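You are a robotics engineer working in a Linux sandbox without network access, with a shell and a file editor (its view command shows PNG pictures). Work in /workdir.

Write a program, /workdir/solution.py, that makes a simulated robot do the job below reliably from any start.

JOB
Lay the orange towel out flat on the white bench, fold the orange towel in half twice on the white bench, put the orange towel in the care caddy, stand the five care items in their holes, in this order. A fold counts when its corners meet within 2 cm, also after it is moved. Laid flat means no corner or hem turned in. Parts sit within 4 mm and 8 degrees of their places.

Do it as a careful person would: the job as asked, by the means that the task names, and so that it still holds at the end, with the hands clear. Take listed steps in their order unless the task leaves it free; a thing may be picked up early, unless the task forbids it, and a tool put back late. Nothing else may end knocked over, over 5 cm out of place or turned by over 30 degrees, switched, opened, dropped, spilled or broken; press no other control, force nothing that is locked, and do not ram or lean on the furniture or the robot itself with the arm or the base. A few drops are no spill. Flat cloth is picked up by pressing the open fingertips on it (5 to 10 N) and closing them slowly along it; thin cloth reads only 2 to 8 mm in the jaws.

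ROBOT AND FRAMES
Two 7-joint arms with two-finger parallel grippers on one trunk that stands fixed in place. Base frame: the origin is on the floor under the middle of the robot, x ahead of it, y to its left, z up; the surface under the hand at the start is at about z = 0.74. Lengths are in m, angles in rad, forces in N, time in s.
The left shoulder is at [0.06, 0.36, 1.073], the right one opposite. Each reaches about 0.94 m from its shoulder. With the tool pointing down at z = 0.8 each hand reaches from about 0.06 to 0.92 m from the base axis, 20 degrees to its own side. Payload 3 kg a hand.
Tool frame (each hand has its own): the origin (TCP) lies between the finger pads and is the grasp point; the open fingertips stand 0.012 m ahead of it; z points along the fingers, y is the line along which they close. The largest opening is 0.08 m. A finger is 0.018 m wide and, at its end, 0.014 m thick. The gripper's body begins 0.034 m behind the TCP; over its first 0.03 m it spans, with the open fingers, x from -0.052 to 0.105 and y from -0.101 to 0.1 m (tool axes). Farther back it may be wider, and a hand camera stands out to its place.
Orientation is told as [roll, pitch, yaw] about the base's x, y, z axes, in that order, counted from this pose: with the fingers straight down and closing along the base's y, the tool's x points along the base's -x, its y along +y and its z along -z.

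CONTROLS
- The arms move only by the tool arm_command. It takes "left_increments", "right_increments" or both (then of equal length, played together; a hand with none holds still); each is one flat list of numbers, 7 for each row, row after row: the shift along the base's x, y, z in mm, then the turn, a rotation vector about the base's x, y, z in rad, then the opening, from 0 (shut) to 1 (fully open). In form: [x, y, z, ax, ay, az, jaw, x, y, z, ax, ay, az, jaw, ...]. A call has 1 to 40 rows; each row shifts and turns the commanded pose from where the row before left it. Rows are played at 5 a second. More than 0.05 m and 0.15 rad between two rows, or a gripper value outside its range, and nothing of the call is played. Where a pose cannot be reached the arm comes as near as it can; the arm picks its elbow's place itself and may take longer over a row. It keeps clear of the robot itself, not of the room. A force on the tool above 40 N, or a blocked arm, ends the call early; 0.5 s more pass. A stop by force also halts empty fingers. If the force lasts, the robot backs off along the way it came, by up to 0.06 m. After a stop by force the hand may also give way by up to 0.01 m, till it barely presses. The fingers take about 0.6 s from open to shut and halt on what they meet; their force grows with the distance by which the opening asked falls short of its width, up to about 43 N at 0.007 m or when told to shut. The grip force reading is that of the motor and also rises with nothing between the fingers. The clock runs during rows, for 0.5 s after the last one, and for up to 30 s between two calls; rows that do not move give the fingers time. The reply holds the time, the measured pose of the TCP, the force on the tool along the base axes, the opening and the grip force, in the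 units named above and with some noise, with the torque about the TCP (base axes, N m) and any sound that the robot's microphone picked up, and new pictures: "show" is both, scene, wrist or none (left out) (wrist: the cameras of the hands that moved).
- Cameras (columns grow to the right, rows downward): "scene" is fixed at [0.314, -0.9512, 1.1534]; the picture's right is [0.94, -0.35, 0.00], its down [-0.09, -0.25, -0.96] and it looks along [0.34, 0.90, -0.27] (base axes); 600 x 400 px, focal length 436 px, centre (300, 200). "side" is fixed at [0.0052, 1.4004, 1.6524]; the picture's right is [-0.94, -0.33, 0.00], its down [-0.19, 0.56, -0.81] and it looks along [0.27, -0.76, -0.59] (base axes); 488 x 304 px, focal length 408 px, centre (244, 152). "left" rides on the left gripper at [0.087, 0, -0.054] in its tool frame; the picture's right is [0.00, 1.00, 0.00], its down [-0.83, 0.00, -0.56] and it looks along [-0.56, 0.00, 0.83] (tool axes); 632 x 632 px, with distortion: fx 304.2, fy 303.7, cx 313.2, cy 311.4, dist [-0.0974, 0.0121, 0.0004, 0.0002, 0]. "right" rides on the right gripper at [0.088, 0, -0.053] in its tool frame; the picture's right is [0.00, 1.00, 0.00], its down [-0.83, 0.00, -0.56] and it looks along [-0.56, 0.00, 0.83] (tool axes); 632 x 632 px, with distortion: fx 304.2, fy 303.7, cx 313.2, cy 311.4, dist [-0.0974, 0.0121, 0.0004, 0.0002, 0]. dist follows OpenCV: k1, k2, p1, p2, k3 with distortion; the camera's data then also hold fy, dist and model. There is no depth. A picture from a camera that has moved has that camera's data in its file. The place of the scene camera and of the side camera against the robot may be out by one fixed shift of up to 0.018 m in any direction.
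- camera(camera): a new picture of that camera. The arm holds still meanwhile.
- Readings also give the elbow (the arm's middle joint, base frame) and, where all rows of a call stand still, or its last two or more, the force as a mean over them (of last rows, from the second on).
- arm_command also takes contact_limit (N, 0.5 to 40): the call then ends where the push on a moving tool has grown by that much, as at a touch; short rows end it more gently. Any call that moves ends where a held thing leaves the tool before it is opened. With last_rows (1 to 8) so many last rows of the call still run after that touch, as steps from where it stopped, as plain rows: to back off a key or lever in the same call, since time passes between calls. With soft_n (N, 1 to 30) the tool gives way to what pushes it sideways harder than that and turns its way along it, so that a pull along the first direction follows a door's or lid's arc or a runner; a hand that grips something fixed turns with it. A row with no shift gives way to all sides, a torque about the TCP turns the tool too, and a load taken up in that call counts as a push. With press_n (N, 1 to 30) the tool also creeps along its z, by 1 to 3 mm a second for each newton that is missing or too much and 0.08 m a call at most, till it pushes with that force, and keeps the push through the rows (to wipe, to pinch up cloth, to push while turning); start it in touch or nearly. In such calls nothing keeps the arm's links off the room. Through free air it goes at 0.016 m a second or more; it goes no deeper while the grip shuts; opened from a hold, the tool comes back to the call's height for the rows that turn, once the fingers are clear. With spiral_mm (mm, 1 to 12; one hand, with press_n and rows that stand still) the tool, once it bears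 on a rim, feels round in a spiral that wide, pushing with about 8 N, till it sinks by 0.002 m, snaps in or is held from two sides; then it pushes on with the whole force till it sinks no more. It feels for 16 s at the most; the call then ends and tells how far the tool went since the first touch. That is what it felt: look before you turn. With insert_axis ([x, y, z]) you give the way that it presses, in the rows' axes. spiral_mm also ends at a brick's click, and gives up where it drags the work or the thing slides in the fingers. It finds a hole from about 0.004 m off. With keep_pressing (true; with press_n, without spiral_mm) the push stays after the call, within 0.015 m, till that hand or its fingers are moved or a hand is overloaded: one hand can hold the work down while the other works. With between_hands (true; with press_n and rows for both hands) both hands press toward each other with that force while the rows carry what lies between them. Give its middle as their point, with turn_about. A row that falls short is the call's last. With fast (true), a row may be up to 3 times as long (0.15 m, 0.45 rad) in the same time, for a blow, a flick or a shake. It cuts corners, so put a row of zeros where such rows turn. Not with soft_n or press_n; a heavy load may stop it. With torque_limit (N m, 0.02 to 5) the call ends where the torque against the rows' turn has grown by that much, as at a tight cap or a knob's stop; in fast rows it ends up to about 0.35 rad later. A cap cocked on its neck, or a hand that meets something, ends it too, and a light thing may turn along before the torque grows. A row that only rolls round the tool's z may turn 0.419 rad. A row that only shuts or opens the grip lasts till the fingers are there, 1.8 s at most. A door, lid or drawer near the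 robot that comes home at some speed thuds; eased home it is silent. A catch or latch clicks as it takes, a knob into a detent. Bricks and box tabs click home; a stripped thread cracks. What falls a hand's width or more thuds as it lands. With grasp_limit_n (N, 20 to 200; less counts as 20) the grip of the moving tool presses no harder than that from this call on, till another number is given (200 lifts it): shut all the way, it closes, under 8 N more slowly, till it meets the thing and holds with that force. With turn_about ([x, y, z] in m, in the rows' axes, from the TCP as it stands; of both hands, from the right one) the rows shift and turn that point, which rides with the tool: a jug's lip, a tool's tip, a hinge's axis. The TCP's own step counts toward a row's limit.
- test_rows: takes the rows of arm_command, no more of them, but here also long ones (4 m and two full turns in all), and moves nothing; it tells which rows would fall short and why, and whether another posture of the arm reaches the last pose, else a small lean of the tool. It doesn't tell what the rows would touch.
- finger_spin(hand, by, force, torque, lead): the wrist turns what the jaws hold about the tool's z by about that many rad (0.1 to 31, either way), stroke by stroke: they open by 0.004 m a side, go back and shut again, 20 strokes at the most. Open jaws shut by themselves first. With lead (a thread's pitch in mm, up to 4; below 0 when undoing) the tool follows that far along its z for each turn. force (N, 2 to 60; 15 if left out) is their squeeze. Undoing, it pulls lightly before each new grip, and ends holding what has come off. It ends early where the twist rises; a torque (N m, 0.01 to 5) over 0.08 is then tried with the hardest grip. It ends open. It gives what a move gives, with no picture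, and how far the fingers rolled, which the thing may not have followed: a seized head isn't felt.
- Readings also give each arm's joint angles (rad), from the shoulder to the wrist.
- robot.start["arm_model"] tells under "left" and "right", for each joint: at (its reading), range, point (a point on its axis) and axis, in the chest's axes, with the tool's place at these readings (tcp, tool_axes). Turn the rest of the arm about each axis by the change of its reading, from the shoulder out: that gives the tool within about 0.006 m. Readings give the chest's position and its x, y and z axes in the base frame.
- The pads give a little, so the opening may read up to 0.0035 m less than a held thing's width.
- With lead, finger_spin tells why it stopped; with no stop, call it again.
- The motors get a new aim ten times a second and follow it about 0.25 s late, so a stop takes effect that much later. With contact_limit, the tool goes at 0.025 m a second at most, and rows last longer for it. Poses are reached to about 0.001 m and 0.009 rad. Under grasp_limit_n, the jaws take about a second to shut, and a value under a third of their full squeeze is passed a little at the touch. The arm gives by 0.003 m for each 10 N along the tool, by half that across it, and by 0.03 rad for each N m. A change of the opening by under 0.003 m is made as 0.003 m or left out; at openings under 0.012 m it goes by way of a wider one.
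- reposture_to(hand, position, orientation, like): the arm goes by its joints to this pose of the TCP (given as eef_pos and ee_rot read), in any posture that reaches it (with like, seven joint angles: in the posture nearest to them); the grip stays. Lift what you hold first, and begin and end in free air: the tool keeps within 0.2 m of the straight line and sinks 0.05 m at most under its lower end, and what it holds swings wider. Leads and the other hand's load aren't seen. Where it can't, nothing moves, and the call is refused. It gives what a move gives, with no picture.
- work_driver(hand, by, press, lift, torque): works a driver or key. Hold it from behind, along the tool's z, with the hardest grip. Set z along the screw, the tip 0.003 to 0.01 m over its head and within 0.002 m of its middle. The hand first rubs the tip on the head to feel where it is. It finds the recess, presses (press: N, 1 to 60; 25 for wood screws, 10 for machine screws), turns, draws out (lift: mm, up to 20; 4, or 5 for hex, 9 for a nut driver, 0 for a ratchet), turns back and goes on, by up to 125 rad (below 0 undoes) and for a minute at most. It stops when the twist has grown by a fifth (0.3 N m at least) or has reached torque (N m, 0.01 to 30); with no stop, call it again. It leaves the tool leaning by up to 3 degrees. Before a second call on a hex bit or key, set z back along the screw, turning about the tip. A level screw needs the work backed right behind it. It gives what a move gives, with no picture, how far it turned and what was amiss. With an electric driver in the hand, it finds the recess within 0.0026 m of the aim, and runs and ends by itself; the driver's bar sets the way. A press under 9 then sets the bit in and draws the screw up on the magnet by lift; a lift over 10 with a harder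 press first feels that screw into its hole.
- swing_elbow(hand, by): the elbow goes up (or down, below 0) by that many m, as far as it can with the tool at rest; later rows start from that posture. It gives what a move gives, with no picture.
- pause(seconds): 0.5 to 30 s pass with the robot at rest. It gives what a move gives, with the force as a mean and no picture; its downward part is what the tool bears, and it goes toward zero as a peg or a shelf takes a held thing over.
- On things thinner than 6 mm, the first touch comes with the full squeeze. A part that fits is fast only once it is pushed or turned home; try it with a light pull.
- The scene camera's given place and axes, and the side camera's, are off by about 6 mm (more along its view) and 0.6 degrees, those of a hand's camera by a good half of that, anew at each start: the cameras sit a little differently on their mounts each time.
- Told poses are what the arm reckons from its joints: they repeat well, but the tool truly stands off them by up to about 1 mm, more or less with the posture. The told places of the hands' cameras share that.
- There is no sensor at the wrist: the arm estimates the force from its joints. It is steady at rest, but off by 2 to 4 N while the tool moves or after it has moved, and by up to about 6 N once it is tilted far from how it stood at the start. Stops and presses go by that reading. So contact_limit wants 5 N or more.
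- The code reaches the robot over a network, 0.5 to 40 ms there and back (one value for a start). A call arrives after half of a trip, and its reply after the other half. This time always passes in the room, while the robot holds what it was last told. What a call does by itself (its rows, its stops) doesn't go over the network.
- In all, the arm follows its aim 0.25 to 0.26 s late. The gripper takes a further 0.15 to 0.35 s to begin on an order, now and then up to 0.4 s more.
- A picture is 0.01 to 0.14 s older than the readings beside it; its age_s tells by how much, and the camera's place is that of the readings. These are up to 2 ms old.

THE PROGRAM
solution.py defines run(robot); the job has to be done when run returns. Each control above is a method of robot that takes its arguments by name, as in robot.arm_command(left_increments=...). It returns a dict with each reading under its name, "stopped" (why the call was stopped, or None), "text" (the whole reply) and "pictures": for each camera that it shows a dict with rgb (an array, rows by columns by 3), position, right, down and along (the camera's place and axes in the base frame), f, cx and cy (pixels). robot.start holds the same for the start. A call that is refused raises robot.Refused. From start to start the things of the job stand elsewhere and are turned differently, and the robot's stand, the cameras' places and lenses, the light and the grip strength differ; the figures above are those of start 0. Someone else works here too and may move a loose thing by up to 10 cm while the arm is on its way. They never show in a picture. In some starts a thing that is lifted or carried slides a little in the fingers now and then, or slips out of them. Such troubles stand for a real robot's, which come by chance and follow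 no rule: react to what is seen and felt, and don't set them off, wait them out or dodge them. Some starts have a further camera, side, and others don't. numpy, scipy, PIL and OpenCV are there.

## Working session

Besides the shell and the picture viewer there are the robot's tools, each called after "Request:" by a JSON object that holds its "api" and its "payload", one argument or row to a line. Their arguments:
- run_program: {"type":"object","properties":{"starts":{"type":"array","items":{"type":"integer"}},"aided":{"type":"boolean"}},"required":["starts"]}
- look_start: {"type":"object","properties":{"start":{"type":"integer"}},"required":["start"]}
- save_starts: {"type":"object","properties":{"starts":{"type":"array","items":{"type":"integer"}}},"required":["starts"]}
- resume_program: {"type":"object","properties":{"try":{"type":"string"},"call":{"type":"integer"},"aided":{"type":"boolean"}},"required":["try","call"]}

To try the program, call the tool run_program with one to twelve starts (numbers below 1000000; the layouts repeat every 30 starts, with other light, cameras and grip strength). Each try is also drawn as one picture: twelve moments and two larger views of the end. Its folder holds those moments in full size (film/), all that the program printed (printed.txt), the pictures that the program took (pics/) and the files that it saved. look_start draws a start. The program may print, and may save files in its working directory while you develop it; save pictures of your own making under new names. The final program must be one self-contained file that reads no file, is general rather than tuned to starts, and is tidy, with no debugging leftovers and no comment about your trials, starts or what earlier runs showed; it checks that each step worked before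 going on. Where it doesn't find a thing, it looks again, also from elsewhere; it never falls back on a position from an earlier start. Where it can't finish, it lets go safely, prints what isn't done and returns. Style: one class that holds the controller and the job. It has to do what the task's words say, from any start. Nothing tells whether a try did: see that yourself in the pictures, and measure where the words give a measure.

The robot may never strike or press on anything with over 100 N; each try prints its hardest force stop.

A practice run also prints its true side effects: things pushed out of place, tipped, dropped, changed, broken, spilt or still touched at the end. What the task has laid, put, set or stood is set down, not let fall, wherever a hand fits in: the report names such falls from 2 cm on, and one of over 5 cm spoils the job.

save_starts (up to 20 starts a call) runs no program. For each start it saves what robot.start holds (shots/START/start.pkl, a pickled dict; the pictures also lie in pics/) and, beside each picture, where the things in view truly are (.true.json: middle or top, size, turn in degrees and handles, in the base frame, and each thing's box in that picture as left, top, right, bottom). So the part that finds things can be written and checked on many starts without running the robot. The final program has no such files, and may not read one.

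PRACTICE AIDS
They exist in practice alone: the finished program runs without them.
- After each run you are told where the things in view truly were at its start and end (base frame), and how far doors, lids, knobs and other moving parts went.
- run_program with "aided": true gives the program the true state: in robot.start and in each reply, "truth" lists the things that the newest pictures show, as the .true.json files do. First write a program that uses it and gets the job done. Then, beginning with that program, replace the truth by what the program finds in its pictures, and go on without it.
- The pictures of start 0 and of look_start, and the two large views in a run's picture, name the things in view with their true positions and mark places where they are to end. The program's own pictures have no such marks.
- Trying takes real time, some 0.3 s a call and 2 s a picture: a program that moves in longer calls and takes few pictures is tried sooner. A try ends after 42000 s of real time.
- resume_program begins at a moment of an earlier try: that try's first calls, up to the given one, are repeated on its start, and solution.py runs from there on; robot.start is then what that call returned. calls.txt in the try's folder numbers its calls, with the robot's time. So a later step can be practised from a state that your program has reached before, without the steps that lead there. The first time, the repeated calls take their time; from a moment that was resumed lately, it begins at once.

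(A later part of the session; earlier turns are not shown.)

```bash
cd /workdir/dev; cat p2_towel.py
```

```text
    # ------------------------------------------------------------------ the towel in pictures

    def orange(self, image):
        """The largest patch that has the towel's colour."""
        red, green, blue = cv2.GaussianBlur(image.astype(np.float32) + 4, (0, 0), 0.7).transpose(2, 0, 1)
        return self.largest(self.opened((red > 1.25 * green) & (red > 1.55 * blue) & (green > 0.9 * blue), 3))

    def outline(self, picture, around=None, radius=1.0):
        """The towel's outline on the bench as points a millimetre apart, counterclockwise; or None."""
        low = np.array([self.near_x + 0.003, self.right_y + 0.003])
        high = np.array([self.near_x + 0.77, self.caddy["middle"][1] + 0.1])
        if around is not None:
            low, high = np.maximum(low, around - radius), np.minimum(high, around + radius)
        if (high - low).min() < 0.01:
            return None
        cloth = self.orange(self.top_down(picture, low, high, BENCH_Z + 0.002))
        if cloth.sum() < 400:
            return None
        contours = cv2.findContours(cloth.astype(np.uint8), cv2.RETR_EXTERNAL, cv2.CHAIN_APPROX_NONE)[0]
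        points = gaussian_filter1d(low + PIXEL * max(contours, key=len)[:, 0, ::-1], 1.5, axis=0, mode="wrap")
        points = np.vstack([points, points[:1]])
        run = np.r_[0, np.cumsum(np.linalg.norm(np.diff(points, axis=0), axis=1))]
        marks = np.arange(0, run[-1], 0.001)
        points = np.c_[np.interp(marks, run, points[:, 0]), np.interp(marks, run, points[:, 1])]
        return points if self.area(points) > 0 else points[::-1]

    @staticmethod
    def area(outline):
        return cross(outline, np.roll(outline, -1, 0)).sum() / 2

    @staticmethod
    def tip_at(outline, index, stretch=slice(6, 38)):
        """Describes the outline at a vertex: the two edges that meet there, and how much like a bare corner it is."""
        edges = []
        for way in (1, -1):
            points = outline[(index + way * np.arange(400)) % len(outline)]
            middle = points[stretch].mean(0)
            direction = np.linalg.svd(points[stretch] - middle, full_matrices=False)[2][0]
            direction *= np.sign(direction @ (middle - points[0]))
            length = 20
            while length < 390 and np.abs(cross(points[5:length + 5] - points[5], unit(
                    points[length + 4] - points[5]))).max() < 0.0018 + 2e-5 * length:
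                length += 3
            edges.append((middle, direction, length / 1000))
        (m1, d1, l1), (m2, d2, l2) = edges
        angle = np.degrees(np.arccos(np.clip(d1 @ d2, -1, 1)))
        apex = m1 + d1 * cross(m2 - m1, d2) / cross(d1, d2) if 40 < angle < 140 else outline[index]
        blunt = np.linalg.norm(outline - apex, axis=1).min()
        fault = abs(angle - 90) / 8 + max(blunt - 0.003, 0) / 0.002 + max(0.06 - min(l1, l2), 0) / 0.02
        return {"index": index, "point": apex if blunt < 0.007 else outline[index], "blunt": blunt, "angle": angle,
                "apex": apex, "edges": (d1, d2), "lengths": (l1, l2), "inward": unit(d1 + d2), "fault": fault,
                "clean": blunt < 0.009 and abs(angle - 90) < 11}

    def tips(self, outline):
        """All places where the outline turns sharply outward."""
        ahead, behind = np.roll(outline, -16, 0) - outline, outline - np.roll(outline, 16, 0)
        turn = np.arctan2(cross(behind, ahead), (behind * ahead).sum(1))
        peak = np.max([np.roll(turn, k) for k in range(-18, 19)], axis=0)
        return [self.tip_at(outline, i) for i in np.flatnonzero((turn >= peak) & (turn > 0.6))]

    def corners(self, outline):
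        """The corners of a roughly rectangular outline: near left, near right, far right, far left."""
        angle = wrap(np.radians(cv2.minAreaRect((outline / PIXEL).astype(np.float32))[2]), np.pi / 2)
        diagonals = [toward(angle + turn) for turn in (np.pi - 0.6, np.pi + 0.6, -0.6, 0.6)]
        return [self.tip_at(outline, np.argmax(outline @ diagonal), slice(18, 70)) for diagonal in diagonals]

    def look_at_towel(self):
        """The whole outline from above, looking from other places if it isn't seen."""
        near, left = self.place_for_towel()
        middle = np.array([near + 0.13, left - 0.2])
        for shift in ((0.0, 0.0), (0.12, 0.0), (-0.05, 0.15)):
            outline = self.outline(self.look_down("right", middle + shift, 0.48))
            if outline is not None:
                return outline
        raise Unfinished("the towel was not found")

    def place_for_towel(self):
        """Where the near hem and the left edge of the flat towel go: on the bench, and in easy reach of both hands."""
        left = self.wall_y() - np.clip((self.wall_y() - self.right_y - TOWEL_LONG) / 2, 0.018, 0.04)
        near = self.near_x + 0.03
        while dist((near + FLAP, left - TOWEL_LONG + FROM_CORNER), self.shoulder["right"][:2]) < ELBOW_ROOM:
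            near += 0.005
        return near, left

    def openness(self, outline):
        return self.area(outline) / (TOWEL_LONG * TOWEL_SHORT)

    def lies_flat(self, outline, slack=1.0):
        """Whether the outline is the towel's whole rectangle, with no corner or hem turned in."""
        corners = self.corners(outline)
        points = np.array([corner["point"] for corner in corners])
        sides = np.linalg.norm(np.roll(points, -1, 0) - points, axis=1) - [TOWEL_LONG, TOWEL_SHORT] * 2
        return (np.abs(sides).max() < 0.012 * slack and self.openness(outline) > 0.995 - 0.012 * slack
                and all(c["blunt"] < 0.008 * slack and abs(c["angle"] - 90) < 8 * slack for c in corners))

    def near_hem(self, outline):
        """The ends of the near long hem, one for each hand, if the towel is open enough to be taken by it."""
        ends = dict(zip(HANDS, self.corners(outline)))
        if self.openness(outline) > 0.75 and dist(ends["left"]["point"], ends["right"]["point"]) > TOWEL_LONG - 0.09:
            if all(self.grip_at(h, ends[h], ends[OTHER[h]]["point"]) for h in HANDS):
                return ends
        return None

    def next_corner(self, outline, anchor):
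        """The tip at the other end of the long hem that runs from the anchor, or None."""
        best, best_score = None, -np.inf
        for tip in self.tips(outline):
            offset = anchor - tip["point"]
            aim = tip["edges"][int(offset[0] > 0)] @ unit(offset)
            if (60 < tip["angle"] < 150 and TOWEL_SHORT + 0.015 < np.linalg.norm(offset) < TOWEL_LONG + 0.01
                    and abs(offset[0]) > 0.12 and aim > np.cos(0.45 if tip["angle"] < 115 else 0.3)
                    and self.grip_at("right", tip, anchor)):
                score = 10 * offset[1] - min(tip["fault"], 3)
                if score > best_score:
                    best, best_score = tip, score
        return best

    @staticmethod
    def notch(outline, tip, anchor):
        """Where another hem crosses the one from the tip to the anchor, and the ways that the two go on; or None."""
        way = 1 if tip["point"][0] > anchor[0] else -1
        points = outline[(tip["index"] + way * np.arange(260)) % len(outline)]
        ahead, behind = points[32:] - points[16:-16], points[16:-16] - points[:-32]
        turn = way * np.arctan2(cross(behind, ahead), (behind * ahead).sum(1))
        k = np.argmin(turn)
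        return (points[k + 16], unit(behind[k]), -unit(ahead[k])) if turn[k] < -0.5 else None

    def hem_line(self, picture, start, direction):
        """How plainly a hem shows as a thin dark line on the cloth, from near a point on, in about that direction."""
        low, cell = start - 0.09, 0.0005
        view = self.top_down(picture, low, start + 0.09, BENCH_Z + 0.003, cell=cell)
        shade = np.log(view[..., 0].astype(np.float32) + 4)
        dark = cv2.GaussianBlur(shade, (0, 0), 4) - cv2.GaussianBlur(shade, (0, 0), 1.2)
        dark *= cv2.distanceTransform(self.orange(view).astype(np.uint8), cv2.DIST_L2, 3) > 10
        best = 0.0
        for turn, shift in product(np.arange(-0.4, 0.4, 0.025), np.arange(-0.008, 0.008, cell)):
            line = start + shift * perp(direction) + np.outer(np.arange(0.01, 0.05, 0.001), toward(heading(direction) + turn))
            rows, columns = np.rint((line - low) / cell).astype(int).T
            best = max(best, np.percentile(dark[rows, columns], 30))
        return best

    def lies_on_top(self, outline, tip, anchor):
        """Whether the hem from the tip to the anchor runs over the layer that crosses it, not under it."""
        notch = self.notch(outline, tip, anchor)
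        if notch is None:
            return True
        point, own, crossing = notch
        picture = self.look_down("right", point - 0.035 * unit(own + crossing), 0.17)
        return self.hem_line(picture, point, own) > self.hem_line(picture, point, crossing)

    # ------------------------------------------------------------------ handling cloth

    def holds_cloth(self, hand):
        return self.jaw[hand] == 0 and 0.0012 < self.width(hand) < 0.015

    def grip_at(self, hand, tip, partner=None):
        """How a hand can pinch a tip, or None: the spot, the line that the jaws close on, and the way into the cloth.

        A corner is taken by the hem that runs to the partner if there is room, a narrow tip by its middle.
        """
        grips = [(tip["point"] + 0.02 * tip["inward"], tip["inward"], tip["inward"])]
        if tip["angle"] > 68:
            merits = tip["lengths"] if partner is None else [edge @ (partner - tip["point"]) for edge in tip["edges"]]
            first = int(np.argmax(merits))
            grips = []
            for along, sign in ((tip["edges"][first], 1), (tip["edges"][1 - first], -1)):
                inside = perp(along) * np.sign(perp(along) @ tip["inward"])
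                grips += [(tip["point"] + (FROM_CORNER + more) * along + FROM_HEM * inside, sign * along, inside)
                          for more in (0.0, 0.008, 0.016, 0.024)]
        return next((grip for grip in grips if self.can_pinch(hand, grip)), None)

    def can_pinch(self, hand, grip):
        """Whether the hand gets there, with both fingers on the bench and clear of the caddy."""
        spot, along, _ = grip
        for side in (-1, 1):
            finger = spot + side * (PINCH_GAP / 2 + 0.018) * perp(along)
            offset = finger - self.caddy["middle"]
            local = np.abs([offset @ self.caddy["along"], cross(self.caddy["along"], offset)])
            if (local < np.divide(CADDY_SIZE, 2) + 0.018).all():
                return False
        return self.reaches(hand, spot) and spot[0] > self.near_x + 0.01 and spot[1] > self.right_y + 0.005

    def facing(self, hand, xy, along):
        """The yaw at which the hem in a hand's jaws runs that way."""
        middle = self.middle_yaw(hand, xy)
        return self.allowed_yaw(hand, xy, middle + wrap(heading(along) + self.twist[hand] - middle))

    def hover(self, hand, grip):
        spot, along, _ = grip
        self.twist[hand] = 0.0 if abs(wrap(heading(along) - self.middle_yaw(hand, spot))) < 1.9 else np.pi
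        self.jaw[hand] = PINCH_GAP
        return self.travel(hand, self.aloft(hand, spot, BENCH_Z + 0.1, self.facing(hand, spot, along)), BENCH_Z + 0.15)

    def press(self, hands, layers=1):
        """Lowers the fingertips from just over the cloth until each hand presses with 5 to 10 N."""
        idle = {h: self.state[h + "_force"][2] for h in hands}
        drops = {h: self.here(h)[2] - (BENCH_Z + TIP + LAYER * layers - 0.0005) for h in hands}
        for count in (6, 2, 2, 2):
            if not self.play({h: [[0, 0, -1000 * drops[h] / count, 0, 0, 0, self.jaw[h]]] * count
                              + [[0] * 6 + [self.jaw[h]]] * 2 for h in hands}):
                return
            missing = {h: 7.5 - (self.state[h + "_force"][2] - idle[h]) for h in hands}
            if all(abs(force) < 2.5 for force in missing.values()):
                return
            drops = {h: min(force, 7.0) * GIVE for h, force in missing.items()}

    def pinch(self, grips, layers=1):
        """Presses the open fingertips on the cloth, closes them slowly along it and lifts it a little."""
        hands = list(grips)
        self.jaw.update(dict.fromkeys(hands, PINCH_GAP))
        if self.move({h: [pose(grip[0], BENCH_Z + z, self.here(h)[5]) for z in (0.055, TIP + 0.012)]
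                      for h, grip in grips.items()}, step=0.02, rest=1):
            self.press(hands, layers)
            self.play({h: [[0] * 6 + [gap] for gap in np.linspace(PINCH_GAP, 0.008, 4)[1:]] for h in hands})
            self.set_jaws(hands, 0.0)
            self.move({h: [self.raised(h, 0.016)] for h in hands}, step=0.01, rest=1)
        self.let_go([h for h in hands if not self.holds_cloth(h)])

    def let_go(self, hands):
        if hands:
            self.set_jaws(hands, 0.045)
            self.move({h: [self.aloft(h, self.here(h), self.here(h)[2] + 0.08, self.here(h)[5])] for h in hands}, step=0.03)

    def take(self, tips, partner=None):
        """Pinches the cloth at a tip for each hand, after a close look to see that the tips are still there."""
        grips = {h: self.grip_at(h, tip, tips[OTHER[h]]["point"] if len(tips) > 1 else partner) for h, tip in tips.items()}
        if not (all(grips.values()) and all(self.hover(h, grips[h]) for h in tips)):
            return False
        for deeper in (0.0, 0.004, 0.01, 0.018):
            now = {}
            for hand, tip in tips.items():
                if not self.holds_cloth(hand):
                    outline = self.outline(self.snap(hand), tip["point"], 0.08)
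                    if outline is None or np.linalg.norm(outline - tip["point"], axis=1).min() > 0.03:
                        return False
                    shifts = [seen["point"] - tip["point"] for seen in self.tips(outline)
                              if dist(seen["point"], tip["point"]) < 0.02 and seen["inward"] @ tip["inward"] > 0.95
                              and max(seen["fault"], tip["fault"]) < 3]
                    spot, along, inside = grips[hand]
                    inward = deeper * inside if tip["clean"] else (deeper + 0.008) * tip["inward"]
                    now[hand] = (spot + sum(shifts[:1]) + inward, along, inside)
            if not all(self.can_pinch(h, grip) for h, grip in now.items()):
                return False
            self.pinch(now)
            if all(self.holds_cloth(h) for h in tips):
                return True
        return False

    def shake(self, hands):
        """Shakes the hanging towel out, so that bent hems and corners fall straight, and lets it come to rest."""
        strokes = [-70, 0] + [140, 0, -140, 0] * 2 + [120, 0, -80, 0, 30] + [0] * 10
        self.play({h: [[dx, 0, 0, 0, 0, 0, 0] for dx in strokes] for h in hands}, fast=True)
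        return all(self.holds_cloth(h) for h in hands)

    def put_down(self):
        """Lowers whatever cloth the hands still hold on the free part of the bench, and lets go."""
        near, left = self.place_for_towel()
        spots = {"left": (near + 0.05, left - 0.07), "right": (near + 0.05, left - 0.3)}
        holding = [h for h in HANDS if self.holds_cloth(h)]
        if any(self.here(h)[2] > BENCH_Z + 0.06 for h in holding):
            self.move({h: [self.aloft(h, spots[h], BENCH_Z + 0.04, self.here(h)[5])] for h in holding}, step=0.03)
        self.let_go([h for h in HANDS if self.jaw[h] == 0])

    # ------------------------------------------------------------------ laying the towel flat

    def hanging_spot(self):
        return np.array([0.52, min(self.wall_y() - 0.1, -0.12), 1.47])

    @staticmethod
    def level(hand, point, back=0.0, turn=0.0):
        """A pose with the fingers nearly level and pointing across the bench, so far short of a point."""
        yaw = -SIDE[hand] * (1.3 - turn)
        return tilted(point[:2] - back * toward(yaw), point[2], yaw, 1.3)

    def lowest_line(self, picture, spot):
        """The sight line to the lowest point of the towel that hangs under a spot, or None."""
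        sure = self.orange(picture["rgb"][:345])
        if sure.sum() < 150:
            return None
        red, green, blue = self.balanced(picture)[:345].transpose(2, 0, 1)      # seen edge on, the cloth is paler
        labels = cv2.connectedComponents((sure | (red > 1.04 * green) & (red > 1.2 * blue)).astype(np.uint8))[1]
        cloth = (labels == labels[sure][0]) & (cv2.distanceTransform((~sure).astype(np.uint8), cv2.DIST_L2, 3) < 60)
        lines = self.sight_lines(picture, np.argwhere(cloth)[:, ::-1]) @ picture["axes"]
        offset = spot[:2] - picture["position"][:2]
        lines *= (offset @ offset / np.maximum(lines[:, :2] @ offset, 1e-6))[:, None]
        bottom = lines[np.argmin(lines[:, 2])]
        near = lines[(np.linalg.norm(lines - bottom, axis=1) < 0.03) & (lines[:, 2] < bottom[2] + 0.015)]
        return np.r_[near[:, :2].mean(0), bottom[2]]

    def lowest_point(self, hand):
        """Where the towel in the other hand ends, from two pictures side by side; or None."""
        spot, sights = self.hanging_spot(), []
        height = spot[2] - 0.38
        for side in (-1, 1, -1, 1):
            self.go(hand, self.level(hand, np.array([spot[0] + 0.06 * side, spot[1], height + 0.03]), 0.17),
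                    rest=2 if sights else 15)
            picture = self.snap(hand)
            line = self.lowest_line(picture, spot)
            if line is None:
                height, sights = min(height + 0.1, spot[2] - 0.22), []
                continue
            sights.append((picture["position"], line))
            height = np.clip(picture["position"][2] + line[2], max(height - 0.04, spot[2] - 0.48), spot[2] - 0.22)
            if len(sights) > 1:
                (a, u), (b, v) = sights[-2:]
                ends = a + u * cross(b - a, v) / cross(u, v), b + v * cross(b - a, u) / cross(u, v)
                if dist(*ends) < 0.035 and dist(ends[0][:2], spot[:2]) < 0.15:
                    return min(ends, key=lambda end: end[2])
        return None

    def take_lowest(self, hand):
        """The other hand lets the towel hang, and this one takes its lowest corner."""
        holder, spot = OTHER[hand], self.hanging_spot()
        self.jaw[hand], self.twist[hand] = OPEN, 0.0
        if self.here(holder)[2] < BENCH_Z + 0.3:
            self.go(holder, self.aloft(holder, self.here(holder), BENCH_Z + 0.4, self.here(holder)[5]))
        for turn in (0.0, 0.8, 0.4, 0.0, 0.8):      # a corner that faces the hand broadside slips out of the jaws
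            if not turn:                            # shaken just over the bench, it cannot be flung off it
                self.move({holder: [self.level(holder, spot + [0.03, 0, -0.2])],
                           hand: [self.level(hand, spot - [0, 0, 0.33], 0.24)]})
                self.shake([holder])
            self.go(holder, self.level(holder, spot, turn=turn))
            if not self.holds_cloth(holder):
                break
            tip = self.lowest_point(hand)
            if tip is not None:
                grip = tip + [0, 0, 0.016]
                self.go(hand, self.level(hand, grip, 0.08), self.level(hand, grip, -0.002), step=0.025)
                self.set_jaws([hand], 0.0)
                if self.holds_cloth(hand):
                    return True
                self.set_jaws([hand], OPEN)
                self.go(hand, self.level(hand, grip, 0.22))
        return False

    def hand_over(self, hand):
        """Of two hands that hold the towel one above the other, the lower goes up and the upper lets go."""
        spot, other = self.hanging_spot(), OTHER[hand]
        self.move({hand: [self.level(hand, spot - [0, 0, z], back) for z, back in ((0.2, 0.04), (0.05, 0.0))],
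                   other: [self.level(other, spot - [0, 0, z], 0.14) for z in (0.05, 0.18)]})
        self.set_jaws([other], OPEN)

    def spread(self, span, hang, end, way, height=0.03):
        """Both hands lift the towel `span` apart so that it hangs by `hang`, shake it out and draw it along x.

        The left hand stops at `end`, at that height.
        """
        y = {"left": end[1], "right": end[1] - span}
        start = max(end[0] - way * (hang - height + 0.09), 0.29)
        while self.stretch("left", (start, y["left"]), BENCH_Z + hang + 0.05, 0.7) > 0.69:
            start -= 0.005

        def carry(*points, **options):
            return self.move({h: [self.aloft(h, (x, y[h]), BENCH_Z + z, self.facing(h, (end[0], y[h]), (0, -SIDE[h])))
                                  for x, z in points] for h in HANDS}, **options)

        if self.here("left")[2] < BENCH_Z + 0.15:
            self.move({h: [self.aloft(h, self.here(h), BENCH_Z + 0.15, self.here(h)[5])] for h in HANDS})
        if not (carry((0.47, hang + 0.14)) and self.shake(HANDS)):
            return False
        carry((start, hang + 0.05), step=0.03, rest=6)
        return carry((start, hang + 0.015), (start + 0.06 * way, hang - 0.012), (end[0] - 0.02 * way, height + 0.005),
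                     (end[0], height), step=0.02) and all(self.holds_cloth(h) for h in HANDS)

    def lay_by_hem(self, span, way):
        near, left = self.place_for_towel()
        end = (near + (FLAP if way < 0 else TOWEL_SHORT - FLAP), left - FROM_CORNER)
        if self.spread(span, TOWEL_SHORT - FLAP, end, way):
            self.let_go(HANDS)

    def apart(self):
        return dist(self.here("left")[:3], self.here("right")[:3])

    def take_middle(self):
        """The right hand pinches the towel far from its edges: for one that offers no tip, or lies in the caddy."""
        outline, along, options = self.look_at_towel(), self.caddy["along"], []
        polygon = (outline[::4] / PIXEL).astype(np.float32)
        for spot in product(*(np.arange(low, high, 0.01) for low, high in zip(outline.min(0), outline.max(0)))):
            grip, offset = (np.array(spot), perp(along), None), spot - self.caddy_point(-0.03, 0)
            inside = max(abs(offset @ along), abs(cross(along, offset))) < 0.075 and self.reaches("right", spot)
            if inside or self.can_pinch("right", grip):
                options.append((cv2.pointPolygonTest(polygon, tuple(grip[0] / PIXEL), True), grip, 6 if inside else 2))
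        if options:
            _, grip, layers = max(options, key=lambda option: option[0])
            self.park("left", far=True)
            if self.hover("right", grip):
                self.pinch({"right": grip}, layers)
        return self.holds_cloth("right")

    def take_diagonal(self, outline):
        """From any heap: what hangs lowest is a corner, and what hangs lowest from a corner is the opposite one."""
        middle = outline.mean(0)
        tips = [tip for tip in self.tips(outline) if self.grip_at("right", tip)]
        tips.sort(key=lambda tip: min(tip["fault"], 3) - 15 * dist(tip["point"], middle)
                  + 5 * (dist(tip["point"], self.shoulder["right"][:2]) < ELBOW_ROOM - 0.02))
        if not (any(self.take({"right": tip}) for tip in tips[:2]) or self.take_middle()):
            return False
        if not self.take_lowest("left"):
            return False
        self.hand_over("left")
        return self.take_lowest("right")

    def take_fold(self, outline):
        """The right hand pinches the right end of the fold that the towel was laid by."""
        edge = outline[np.abs(outline[:, 1] - self.right_y - 0.04) < 0.002]
        for deeper in (0.014, 0.024) if len(edge) else ():
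            grip = (edge[np.argmin(edge[:, 0])] + [deeper, 0], np.array([0.0, 1.0]), None)
            if not self.holds_cloth("right") and self.can_pinch("right", grip) and self.hover("right", grip):
                self.pinch({"right": grip})
        return self.holds_cloth("right")

    def open_out(self, outline):
        """Lays the towel by a diagonal, turning it over until a long hem from the left hand lies on top; then by that hem."""
        near, left = self.place_for_towel()
        holding, span = self.take_diagonal(outline), DIAGONAL_SPAN
        for way in (-1, 1, -1, 1):
            end = (max(near - 0.02, self.near_x + 0.05) if way < 0 else near + 0.29, left - 0.01)
            if not (holding and self.spread(span, 0.235, end, way)):
                return
            self.let_go(["right"])
            outline, anchor = self.look_at_towel(), self.here("left")[:2]
            tip = self.next_corner(outline, anchor)
            if tip is not None and self.lies_on_top(outline, tip, anchor):
                if self.take({"right": tip}, anchor):
                    self.lay_by_hem(min(self.apart(), HEM_SPAN), 1)
                return
            if tip is not None and way < 0 and self.take_fold(outline):
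                span = self.apart()
            else:
                holding, span = self.take_lowest("right"), DIAGONAL_SPAN

    def smooth(self, corners, layers=1):
        """Brushes corners down and outward with the shut fingers of the right hand, just clear of the cloth."""
        z = BENCH_Z + TIP + 0.0015 + 0.0025 * layers
        self.jaw["right"] = 0.0
        for corner in corners:
            end = corner["apex"] if corner["blunt"] < 0.025 else corner["point"]
            end = np.array([end[0], min(end[1] + 0.004 * corner["inward"][1], self.wall_y() - 0.028)])
            start = end + 0.065 * corner["inward"]
            yaw = self.yaw_for("right", end, self.caddy["along"], 1.0)
            if self.reaches("right", end) and self.travel("right", pose(start, z + 0.012, yaw), BENCH_Z + 0.075):
                self.go("right", pose(start, z, yaw), pose(end, z, yaw), pose(end, z + 0.012, yaw), step=0.012)

    def lay_flat(self):
        """Opens the towel out and lays it by a long hem again and again until it lies flat; returns its outline."""
        relaid, way = 0, 1
        for _ in range(20):
            self.put_down()
            self.park("left")
            outline = self.look_at_towel()
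            if self.lies_flat(outline, 2.5):
                self.smooth(self.corners(outline))
                outline = self.look_at_towel()
                if self.lies_flat(outline) and self.near_hem(outline):
                    return outline
            ends = self.near_hem(outline) if relaid < (9 if self.openness(outline) > 0.95 else 4) else None
            relaid = relaid + 1 if ends else 0
            if ends is None:
                self.open_out(outline)
                way = 1
            elif self.take(ends):
                clean = all(tip["clean"] for tip in ends.values())
                way = -1 if clean and (way > 0 or self.openness(outline) > 0.97 and relaid % 3) else 1
                self.lay_by_hem(min(self.apart() + 0.015 * clean, HEM_SPAN), way)
        raise Unfinished("the towel could not be laid flat")
```

```bash
cd /workdir/dev; cat p3_fold.py p9_tail.py hooks.py e22.py
```

```text
    # ------------------------------------------------------------------ folding and stowing

    def fold_path(self, start, goal, marks):
        """Carries the hands to fractions of the way from start to goal, at heights over the bench."""
        self.move({h: [self.aloft(h, start[h][:2] + part * (goal[h][:2] - start[h][:2]), BENCH_Z + TIP + z,
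                                  start[h][5] + part * (goal[h][2] - start[h][5])) for part, z in marks] for h in goal},
                  step=0.02, rest=1)
        return all(self.holds_cloth(h) for h in goal)

    def drop_hem(self, hands):
        self.let_go(hands)

    def corner_now(self, hand, corner):
        """A corner on the bench by a picture from where the hand stands."""
        outline = self.outline(self.snap(hand), corner["apex"], 0.11)
        if outline is not None:
            near = np.flatnonzero(np.linalg.norm(outline - corner["apex"], axis=1) < 0.055)
            if len(near):
                seen = self.tip_at(outline, near[np.argmin(outline[near] @ corner["inward"])], slice(20, 55))
                if abs(seen["angle"] - 90) < 15 and dist(seen["apex"], corner["apex"]) < 0.05:
                    return seen
        return corner

    def fold_lengthwise(self, outline):
        """Both hands carry the near hem over to the far one, which they keep in sight."""
        near, far = self.near_hem(outline), dict(zip(HANDS, self.corners(outline)[:1:-1]))
        grips = {h: self.grip_at(h, near[h], near[OTHER[h]]["point"]) for h in HANDS}
        if not self.take(near):
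            return False
        start = {h: self.here(h) for h in HANDS}
        for leg, marks in enumerate((((0.17, 0.06), (0.5, 0.11)), ((0.8, 0.07), (0.88, 0.05)), ((1.0, self.H1),))):
            far = {h: self.corner_now(h, far[h]) for h in HANDS} if leg else far
            along = unit(far["left"]["apex"] - far["right"]["apex"])
            goal = {h: np.r_[far[h]["apex"] + (grips[h][0] - near[h]["point"]) @ along * along + self.F1 * perp(along),
                             start[h][5] + wrap(heading(along) - start[h][5], np.pi)] for h in HANDS}
            if not self.fold_path(start, goal, marks):
                return False
        self.drop_hem(HANDS)
        return True

    @staticmethod
    def ends_of(outline):
        """The middles of the folded towel's right and left end, and its widths there."""
        along = perp(toward(wrap(np.radians(cv2.minAreaRect((outline / PIXEL).astype(np.float32))[2]), np.pi / 2)))
        u, v = outline @ along, outline @ perp(along)
        middles, widths = [], []
        for depth in (u - u.min(), u.max() - u):
            sides = v[np.abs(depth - min(0.035, depth.max() / 2)) < 0.01]
            middle = (sides.max() + sides.min()) / 2
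            end = u[(depth < depth.max() / 2) & (np.abs(v - middle) < 0.35 * np.ptp(sides))]
            middles.append((np.median(end) if len(end) else u[np.argmin(depth)]) * along + middle * perp(along))
            widths.append(np.ptp(sides))
        return *middles, widths

    def end_now(self, picture, middle, way):
        """The middle of an end of the folded towel, moved along the towel to where a close picture shows it."""
        outline = self.outline(picture, middle, 0.08)
        if outline is not None:
            u, v = (outline - middle) @ way, cross(way, outline - middle)
            seen = u[(np.abs(u) < 0.035) & (np.abs(v) < 0.05)]
            if len(seen) > 40:
                return middle + np.median(seen) * way
        return middle

    def slide_to_edge(self, outline, layers):
        """Slides the folded towel until its right end juts over the bench's edge; the middles of its ends, or None."""
        right, left, _ = self.ends_of(outline)
        length = dist(self.end_now(self.look_down("right", right, 0.2), right, unit(left - right)), left)
        for _ in range(4):
            way = unit(left - right)
            right, yaw = left - length * way, heading(-perp(way))
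            pull = (right[1] - self.right_y + OVERHANG) / way[1]
            if abs(pull) < 0.005:
                return right, left
            spot = right + (0.065 - min(pull, 0)) * way
            self.jaw["right"] = PINCH_GAP
            self.travel("right", pose(spot, BENCH_Z + 0.07, yaw), BENCH_Z + 0.1)
            if self.go("right", pose(spot, BENCH_Z + TIP + 0.012 + LAYER * layers, yaw), step=0.02, rest=1):
                self.press(["right"], layers)
                self.go("right", self.here("right") - np.r_[(pull + 0.003 * np.sign(pull)) * way, 0, 0, 0, 0], step=0.008)
            self.go("right", self.raised("right", 0.06), step=0.02)
            right, left, _ = self.ends_of(self.look_at_towel())
        return None

    def take_end(self, right, way, layers):
        """Takes the end that juts over the edge by its faces: the lower finger comes up under it along the bench's side."""
        edge, yaw, lean = right + (self.right_y - right[1]) / way[1] * way, heading(-perp(way)), 1.1 * way

        def at(out, z):
            return pose(edge - out * way, BENCH_Z + z, yaw, lean)

        self.jaw["right"] = OPEN
        self.travel("right", at(0.06, 0.1))
        if self.go("right", at(0.055, -0.003), step=0.03) and self.go("right", at(0.001, -0.003), step=0.01, contact_limit=10):
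            shift = 1000 * (at(0.018, 0.008) - self.here("right"))[:3] / 6
            self.play({"right": [[*shift, 0, 0, 0, gap] for gap in np.linspace(OPEN, 0.014, 7)[1:]]})
            self.set_jaws(["right"], 0.0)
        if self.holds_cloth("right") and self.width("right") > 0.0014 + 0.0004 * layers:
            return True
        self.set_jaws(["right"], 0.05)
        self.go("right", at(0.07, 0.008), at(0.07, 0.15), step=0.03)
        return False

    def fold_across(self, outline):
        """The right hand carries the right end of the strip over to the left one."""
        ends = self.slide_to_edge(outline, 2)
        if ends is None:
            return False
        (right, left), way = ends, unit(ends[1] - ends[0])
        if not self.take_end(right, way, 2):
            return False
        at = self.here("right")
        flap = (at[:2] - right) @ way + TIP + self.F2
        self.go("right", pose(at[:2] + 0.025 * way, BENCH_Z + 0.06, at[5], 0.6 * way), step=0.015)
        for leg, marks in enumerate((((0.2, 0.09), (0.5, 0.15), (0.8, 0.09), (0.88, 0.06)), ((1.0, self.H2),))):
            left = self.end_now(self.snap("right"), left, way) if leg else left
            if not self.fold_path({"right": at}, {"right": np.r_[left - flap * way, at[5]]}, marks):
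                return False
        self.drop_hem(["right"])
        return True

    def stow(self, outline):
        """Lifts the packet by its fold, trails it over the rack and lays it in the caddy's compartment."""
        self.look_for_caddy()
        self.park("left", far=True)
        ends = self.slide_to_edge(outline, 4)
        if ends is None:
            return False
        way, along = unit(ends[1] - ends[0]), self.caddy["along"]
        if not self.take_end(ends[0], way, 4):
            return False
        at = self.here("right")
        self.go("right", *(pose(at[:2] + shift * way, BENCH_Z + z, at[5], lean * way)
                           for shift, z, lean in ((0.0, 0.06, 0.7), (0.04, 0.16, 0.2), (0.12, 0.26, 0.0))), step=0.02)
        for marks, step in ((((0.19, 0.26), (0.19, 0.205)), 0.025),
                            (((0.08, 0.18), (0.0, 0.12), (-0.075, 0.07), (-0.102, 0.055), (-0.1, 0.016 + self.H3)), 0.015)):
            if not self.holds_cloth("right"):
                return False
            self.go("right", *(self.aloft("right", self.caddy_point(s, 0), BENCH_Z + z, heading(perp(along)))
                               for s, z in marks), step=step, rest=3)
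        self.drop_hem(["right"])
        return True

    def run(self):
        self.survey()
        self.lay_flat()


def run(robot):
    CaddyJob(robot).run()


# ======== development wrapper ========
import pickle, time, sys, traceback
np.set_printoptions(precision=3, suppress=True, linewidth=200)
LOG = open('log.txt', 'w')
def log(*a): print(*a, file=LOG, flush=True)
def short(v):
    if isinstance(v, Item): return v.name.split()[0]
        if 'rgb' in v: return '<pic>'
        if 'fault' in v: return 'tip%s a%.0f f%.1f l%.3f/%.3f' % (v['point'], v['angle'], v['fault'], *v['lengths'])
        return '{' + ', '.join('%s: %s' % (short(k), short(x)) for k, x in v.items()) + '}'
    if isinstance(v, np.ndarray): return str(v) if v.size < 13 else '<%s>' % (v.shape,)
    if isinstance(v, (list, tuple)): return '(' + ', '.join(short(x) for x in v) + ')'
    if isinstance(v, float): return '%.4f' % v
    return str(v)
class Dev(CaddyJob):
    n = 0; calls = 0; truth = None; t0 = time.time()
    def __init__(self, robot):
        if 'arm_model' not in robot.start:
            robot.start['arm_model'] = {h: {'point': [[0.06, 0.36 * SIDE[h], 0]] * 2} for h in HANDS}
        CaddyJob.__init__(self, robot)
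        if 'MEM' in globals() and robot.start['time_s'] > 1:
            self.__dict__.update({k: v for k, v in pickle.loads(MEM).items() if k not in ('jaw', 'n', 'calls')})
            self.calls = CALLS
            self.jaw = {h: 0.0 if self.width(h) < 0.012 else min(self.width(h), OPEN) for h in HANDS}
    def view(self, cam, name):
        p = self.call('camera', camera=cam)['pictures'][cam]; self.n += 1
        cv2.imwrite('my_%03d_%s_%s.png' % (self.n, cam, name), p['rgb'][:, :, ::-1]); t = self.thing('orange towel')
        log('   VIEW', self.n, '#%d' % self.calls, cam, name, t and (t['own_corners'], t['lies_open']))
    def call(self, control, **a):
        r = CaddyJob.call(self, control, **a); self.calls += 1; s = self.state
        if r.get('truth'): self.truth = r['truth']
        if control != 'camera':
            hs = [h for h in HANDS if h + '_increments' in a or a.get('hand') == h] or HANDS
            opt = {k: v for k, v in a.items() if 'increments' not in k}
            log('      #%d t=%.1f' % (self.calls, s['time_s']), *['%s%s F%s w%.4f g%.0f' % (h[0], self.here(h), s[h + '_force'], self.width(h), s[h + '_gripper_force']) for h in hs], opt or '', 'Q', *[np.round(s[h + '_joint angles'], 2) for h in hs])
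            ex = [l for l in r['text'].split('\n') if l.strip() and not l.startswith(('time_s', 'left_', 'right_', 'chest ', 'left joints allow', 'right joints allow', 'stops so far'))]
            if ex: log('      TEXT', ex)
        return r
    def find_items(self):
        places = CaddyJob.find_items(self); T = {x['name']: x for x in (self.truth or []) if 'centre' in x}
        log('ERRS', *['%s%s' % (i.name[:4], (1000 * (p - [*T[i.name]['centre'][:2], T[i.name]['foot_top_z'][0] + i.mark])).round(0).astype(int) if i.name in T else p) for i, p in places.items()], 'CADDY', 'care caddy' in T and (1000 * (self.caddy['middle'] - T['care caddy']['centre'][:2])).round(1))
        return places
    def thing(self, name):
        l = [x for x in (self.truth or []) if x['name'] == name]
        return l[-1] if l else None
    def snap(self, hand):
        p = CaddyJob.snap(self, hand); self.n += 1; f = sys._getframe(1)
        while f.f_code.co_name in ('look_down', 'w', 'look_at_towel', 'limited', '<listcomp>', '<genexpr>', 'look_over'): f = f.f_back
        q = dict(p); q['rgb'] = cv2.imencode('.png', p['rgb'])[1]
        pickle.dump(dict(pic=q, truth=self.truth, hand=hand, poses={h: self.here(h) for h in HANDS}, widths={h: self.width(h) for h in HANDS},
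                         mem={k: v for k, v in self.__dict__.items() if k not in ('robot', 'state', 'truth')}), open('my_%03d_%s_%s.pkl' % (self.n, hand[0], f.f_code.co_name), 'wb'))
        t = self.thing('orange towel')
        log('   PIC', self.n, '#%d' % self.calls, hand, f.f_code.co_name, t and (t['own_corners'], t['lies_open']))
        return p
def traced(name):
    fn = getattr(CaddyJob, name)
    def w(self, *a, **k):
        quiet = name in QUIET
        if not quiet: log('>', name, *[short(x) for x in a if not (isinstance(x, dict) and len(x) > 2 and isinstance(next(iter(x)), Item))], short(k) if k else '')
        r = fn(self, *a, **k)
        log('<', name, short(r), *(['w=%.4f' % self.width(a[0])] if name == 'pinch' else []), *([] if quiet else ['t=%.0f #%d real=%.0f' % (self.state['time_s'], self.calls, time.time() - self.t0)]))
        return r
    setattr(Dev, name, w)
QUIET = 'near_hem end_now corner_now hem_line lies_on_top fit_edges next_corner best_hem lies_flat calibrate find_bench find_caddy'.split()
for _n in QUIET + 'stand insert set_upright set_down close_on take_lowest lowest_point open_out spread take take_fold smooth fold_lengthwise fold_across stow slide_to_edge take_end take_middle take_diagonal lay_flat'.split() + globals().get('MORE', []):
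    if hasattr(CaddyJob, _n): traced(_n)
def run(robot):
    job = Dev(robot)
    try:
        globals().get('experiment', Dev.run)(job)
    except Exception:
        log(traceback.format_exc()); print(traceback.format_exc().strip().split('\n')[-1])
    log('END', short({k: v for k, v in job.__dict__.items() if k in ('mount', 'near_x', 'right_y', 'caddy')}))
def tstate(job, name, cam='right'):
    if cam: job.call('camera', camera=cam)
    t = job.thing('orange towel')
    if not t: return
    T = np.array(t['own_corners']); job.T0 = getattr(job, 'T0', None)
    if name == 'flat':
        job.T0 = [np.argmax(T[:, :2] @ d) for d in ([-1, 1], [-1, -1], [1, -1], [1, 1])]
    T = T[job.T0 or [0, 1, 2, 3]]; m = lambda a, b: '%s=%.0f' % ((1000 * (T[a] - T[b])).round().astype(int), 1000 * dist(T[a], T[b]))
    log('STATE', name, 'L', m(0, 3), 'R', m(1, 2), 'in', m(1, 0), 'out', m(2, 3), 'z', (1000 * (T[:, 2] - .741)).round().astype(int), 'w %.1f %.1f' % (1000 * job.width('left'), 1000 * job.width('right')), '|', T[:, :2].ravel())
RNG = np.random.default_rng()
def corners_now(job):
    return np.array(job.thing('orange towel')['own_corners'])[job.T0]
def worst(job, pairs):
    T = corners_now(job); return max(dist(T[a], T[b]) for a, b in pairs)
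def experiment(job):
    job.survey(); log('EDGE', job.right_y)
    orig = Dev.look_at_towel; cap = [620]
    def limited(self, *a):
        if self.state['time_s'] > cap[0]: raise Unfinished('time')
        return orig(self, *a)
    Dev.look_at_towel = limited
    fp = Dev.fold_path
    def w(self, start, goal, marks):
        r = fp(self, start, goal, marks)
        if marks[-1][0] == 1:
            for h in goal: self.snap(h)
            tstate(self, 'carried', None)
        return r
    Dev.fold_path = w
    def drop_hem(self, hands):
        at = {h: self.here(h) for h in hands}; ws = {h: (1000 * self.width(h), self.state[h + '_gripper_force']) for h in hands}
        gap = {h: RNG.choice([.014, .028, .045]) for h in hands}
        self.jaw.update(gap); self.play({h: [[0] * 6 + [gap[h]]] * 3 for h in hands})
        self.move({h: [self.aloft(h, at[h], at[h][2] + z, at[h][5]) for z in (0.025, 0.08)] for h in hands}, step=0.02)
        for h in hands: self.snap(h)
        for h in hands: log('DROP', self.stage, h, 'gap %.0f w %.1f g %.0f' % (1000 * gap[h], *ws[h]), 'at', at[h])
    Dev.drop_hem = drop_hem
    while True:
        cap[0] = 760
        o = job.lay_flat(); tstate(job, 'flat', None); print('FLAT at', job.state['time_s']); cap[0] = 1100
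        job.H1 = RNG.choice([.008, .014, .02, .028]); job.F1 = .014 + .4 * (job.H1 - .008)
        job.H2 = RNG.choice([.014, .022, .032]); job.F2 = -.005 + .4 * (job.H2 - .014); job.H3 = RNG.choice([.012, .02])
        log('PARAMS', job.H1, job.F1, job.H2, job.F2, job.H3)
        job.stage = 1
        if not job.fold_lengthwise(o): continue
        tstate(job, 'fold1', None); T = corners_now(job)
        job.park('left')
        for c in (3, 2): job.look_down('right', T[c, :2], 0.2)
        o = job.look_at_towel(); log('ENDS', job.ends_of(o)); e = worst(job, ((0, 3), (1, 2))); print('fold1 %.0f' % (1000 * e))
        if e > 0.035: continue
        job.stage = 2
        if not job.fold_across(o): continue
        job.look_down('right', corners_now(job)[3, :2], 0.2)
        o = job.look_at_towel(); tstate(job, 'fold2', None); log('ENDS', job.ends_of(o)); e = worst(job, combinations(range(4), 2)); print('fold2 %.0f' % (1000 * e))
        if e > 0.06: continue
        job.stage = 3
        if not job.stow(o): continue
        job.look_down('right', corners_now(job)[3, :2], 0.2)
        job.look_down('right', job.caddy_point(-0.03, 0), 0.35); tstate(job, 'stowed', None); print('stowed %.0f' % (1000 * worst(job, combinations(range(4), 2))))
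        if job.state['time_s'] > 600: return
```

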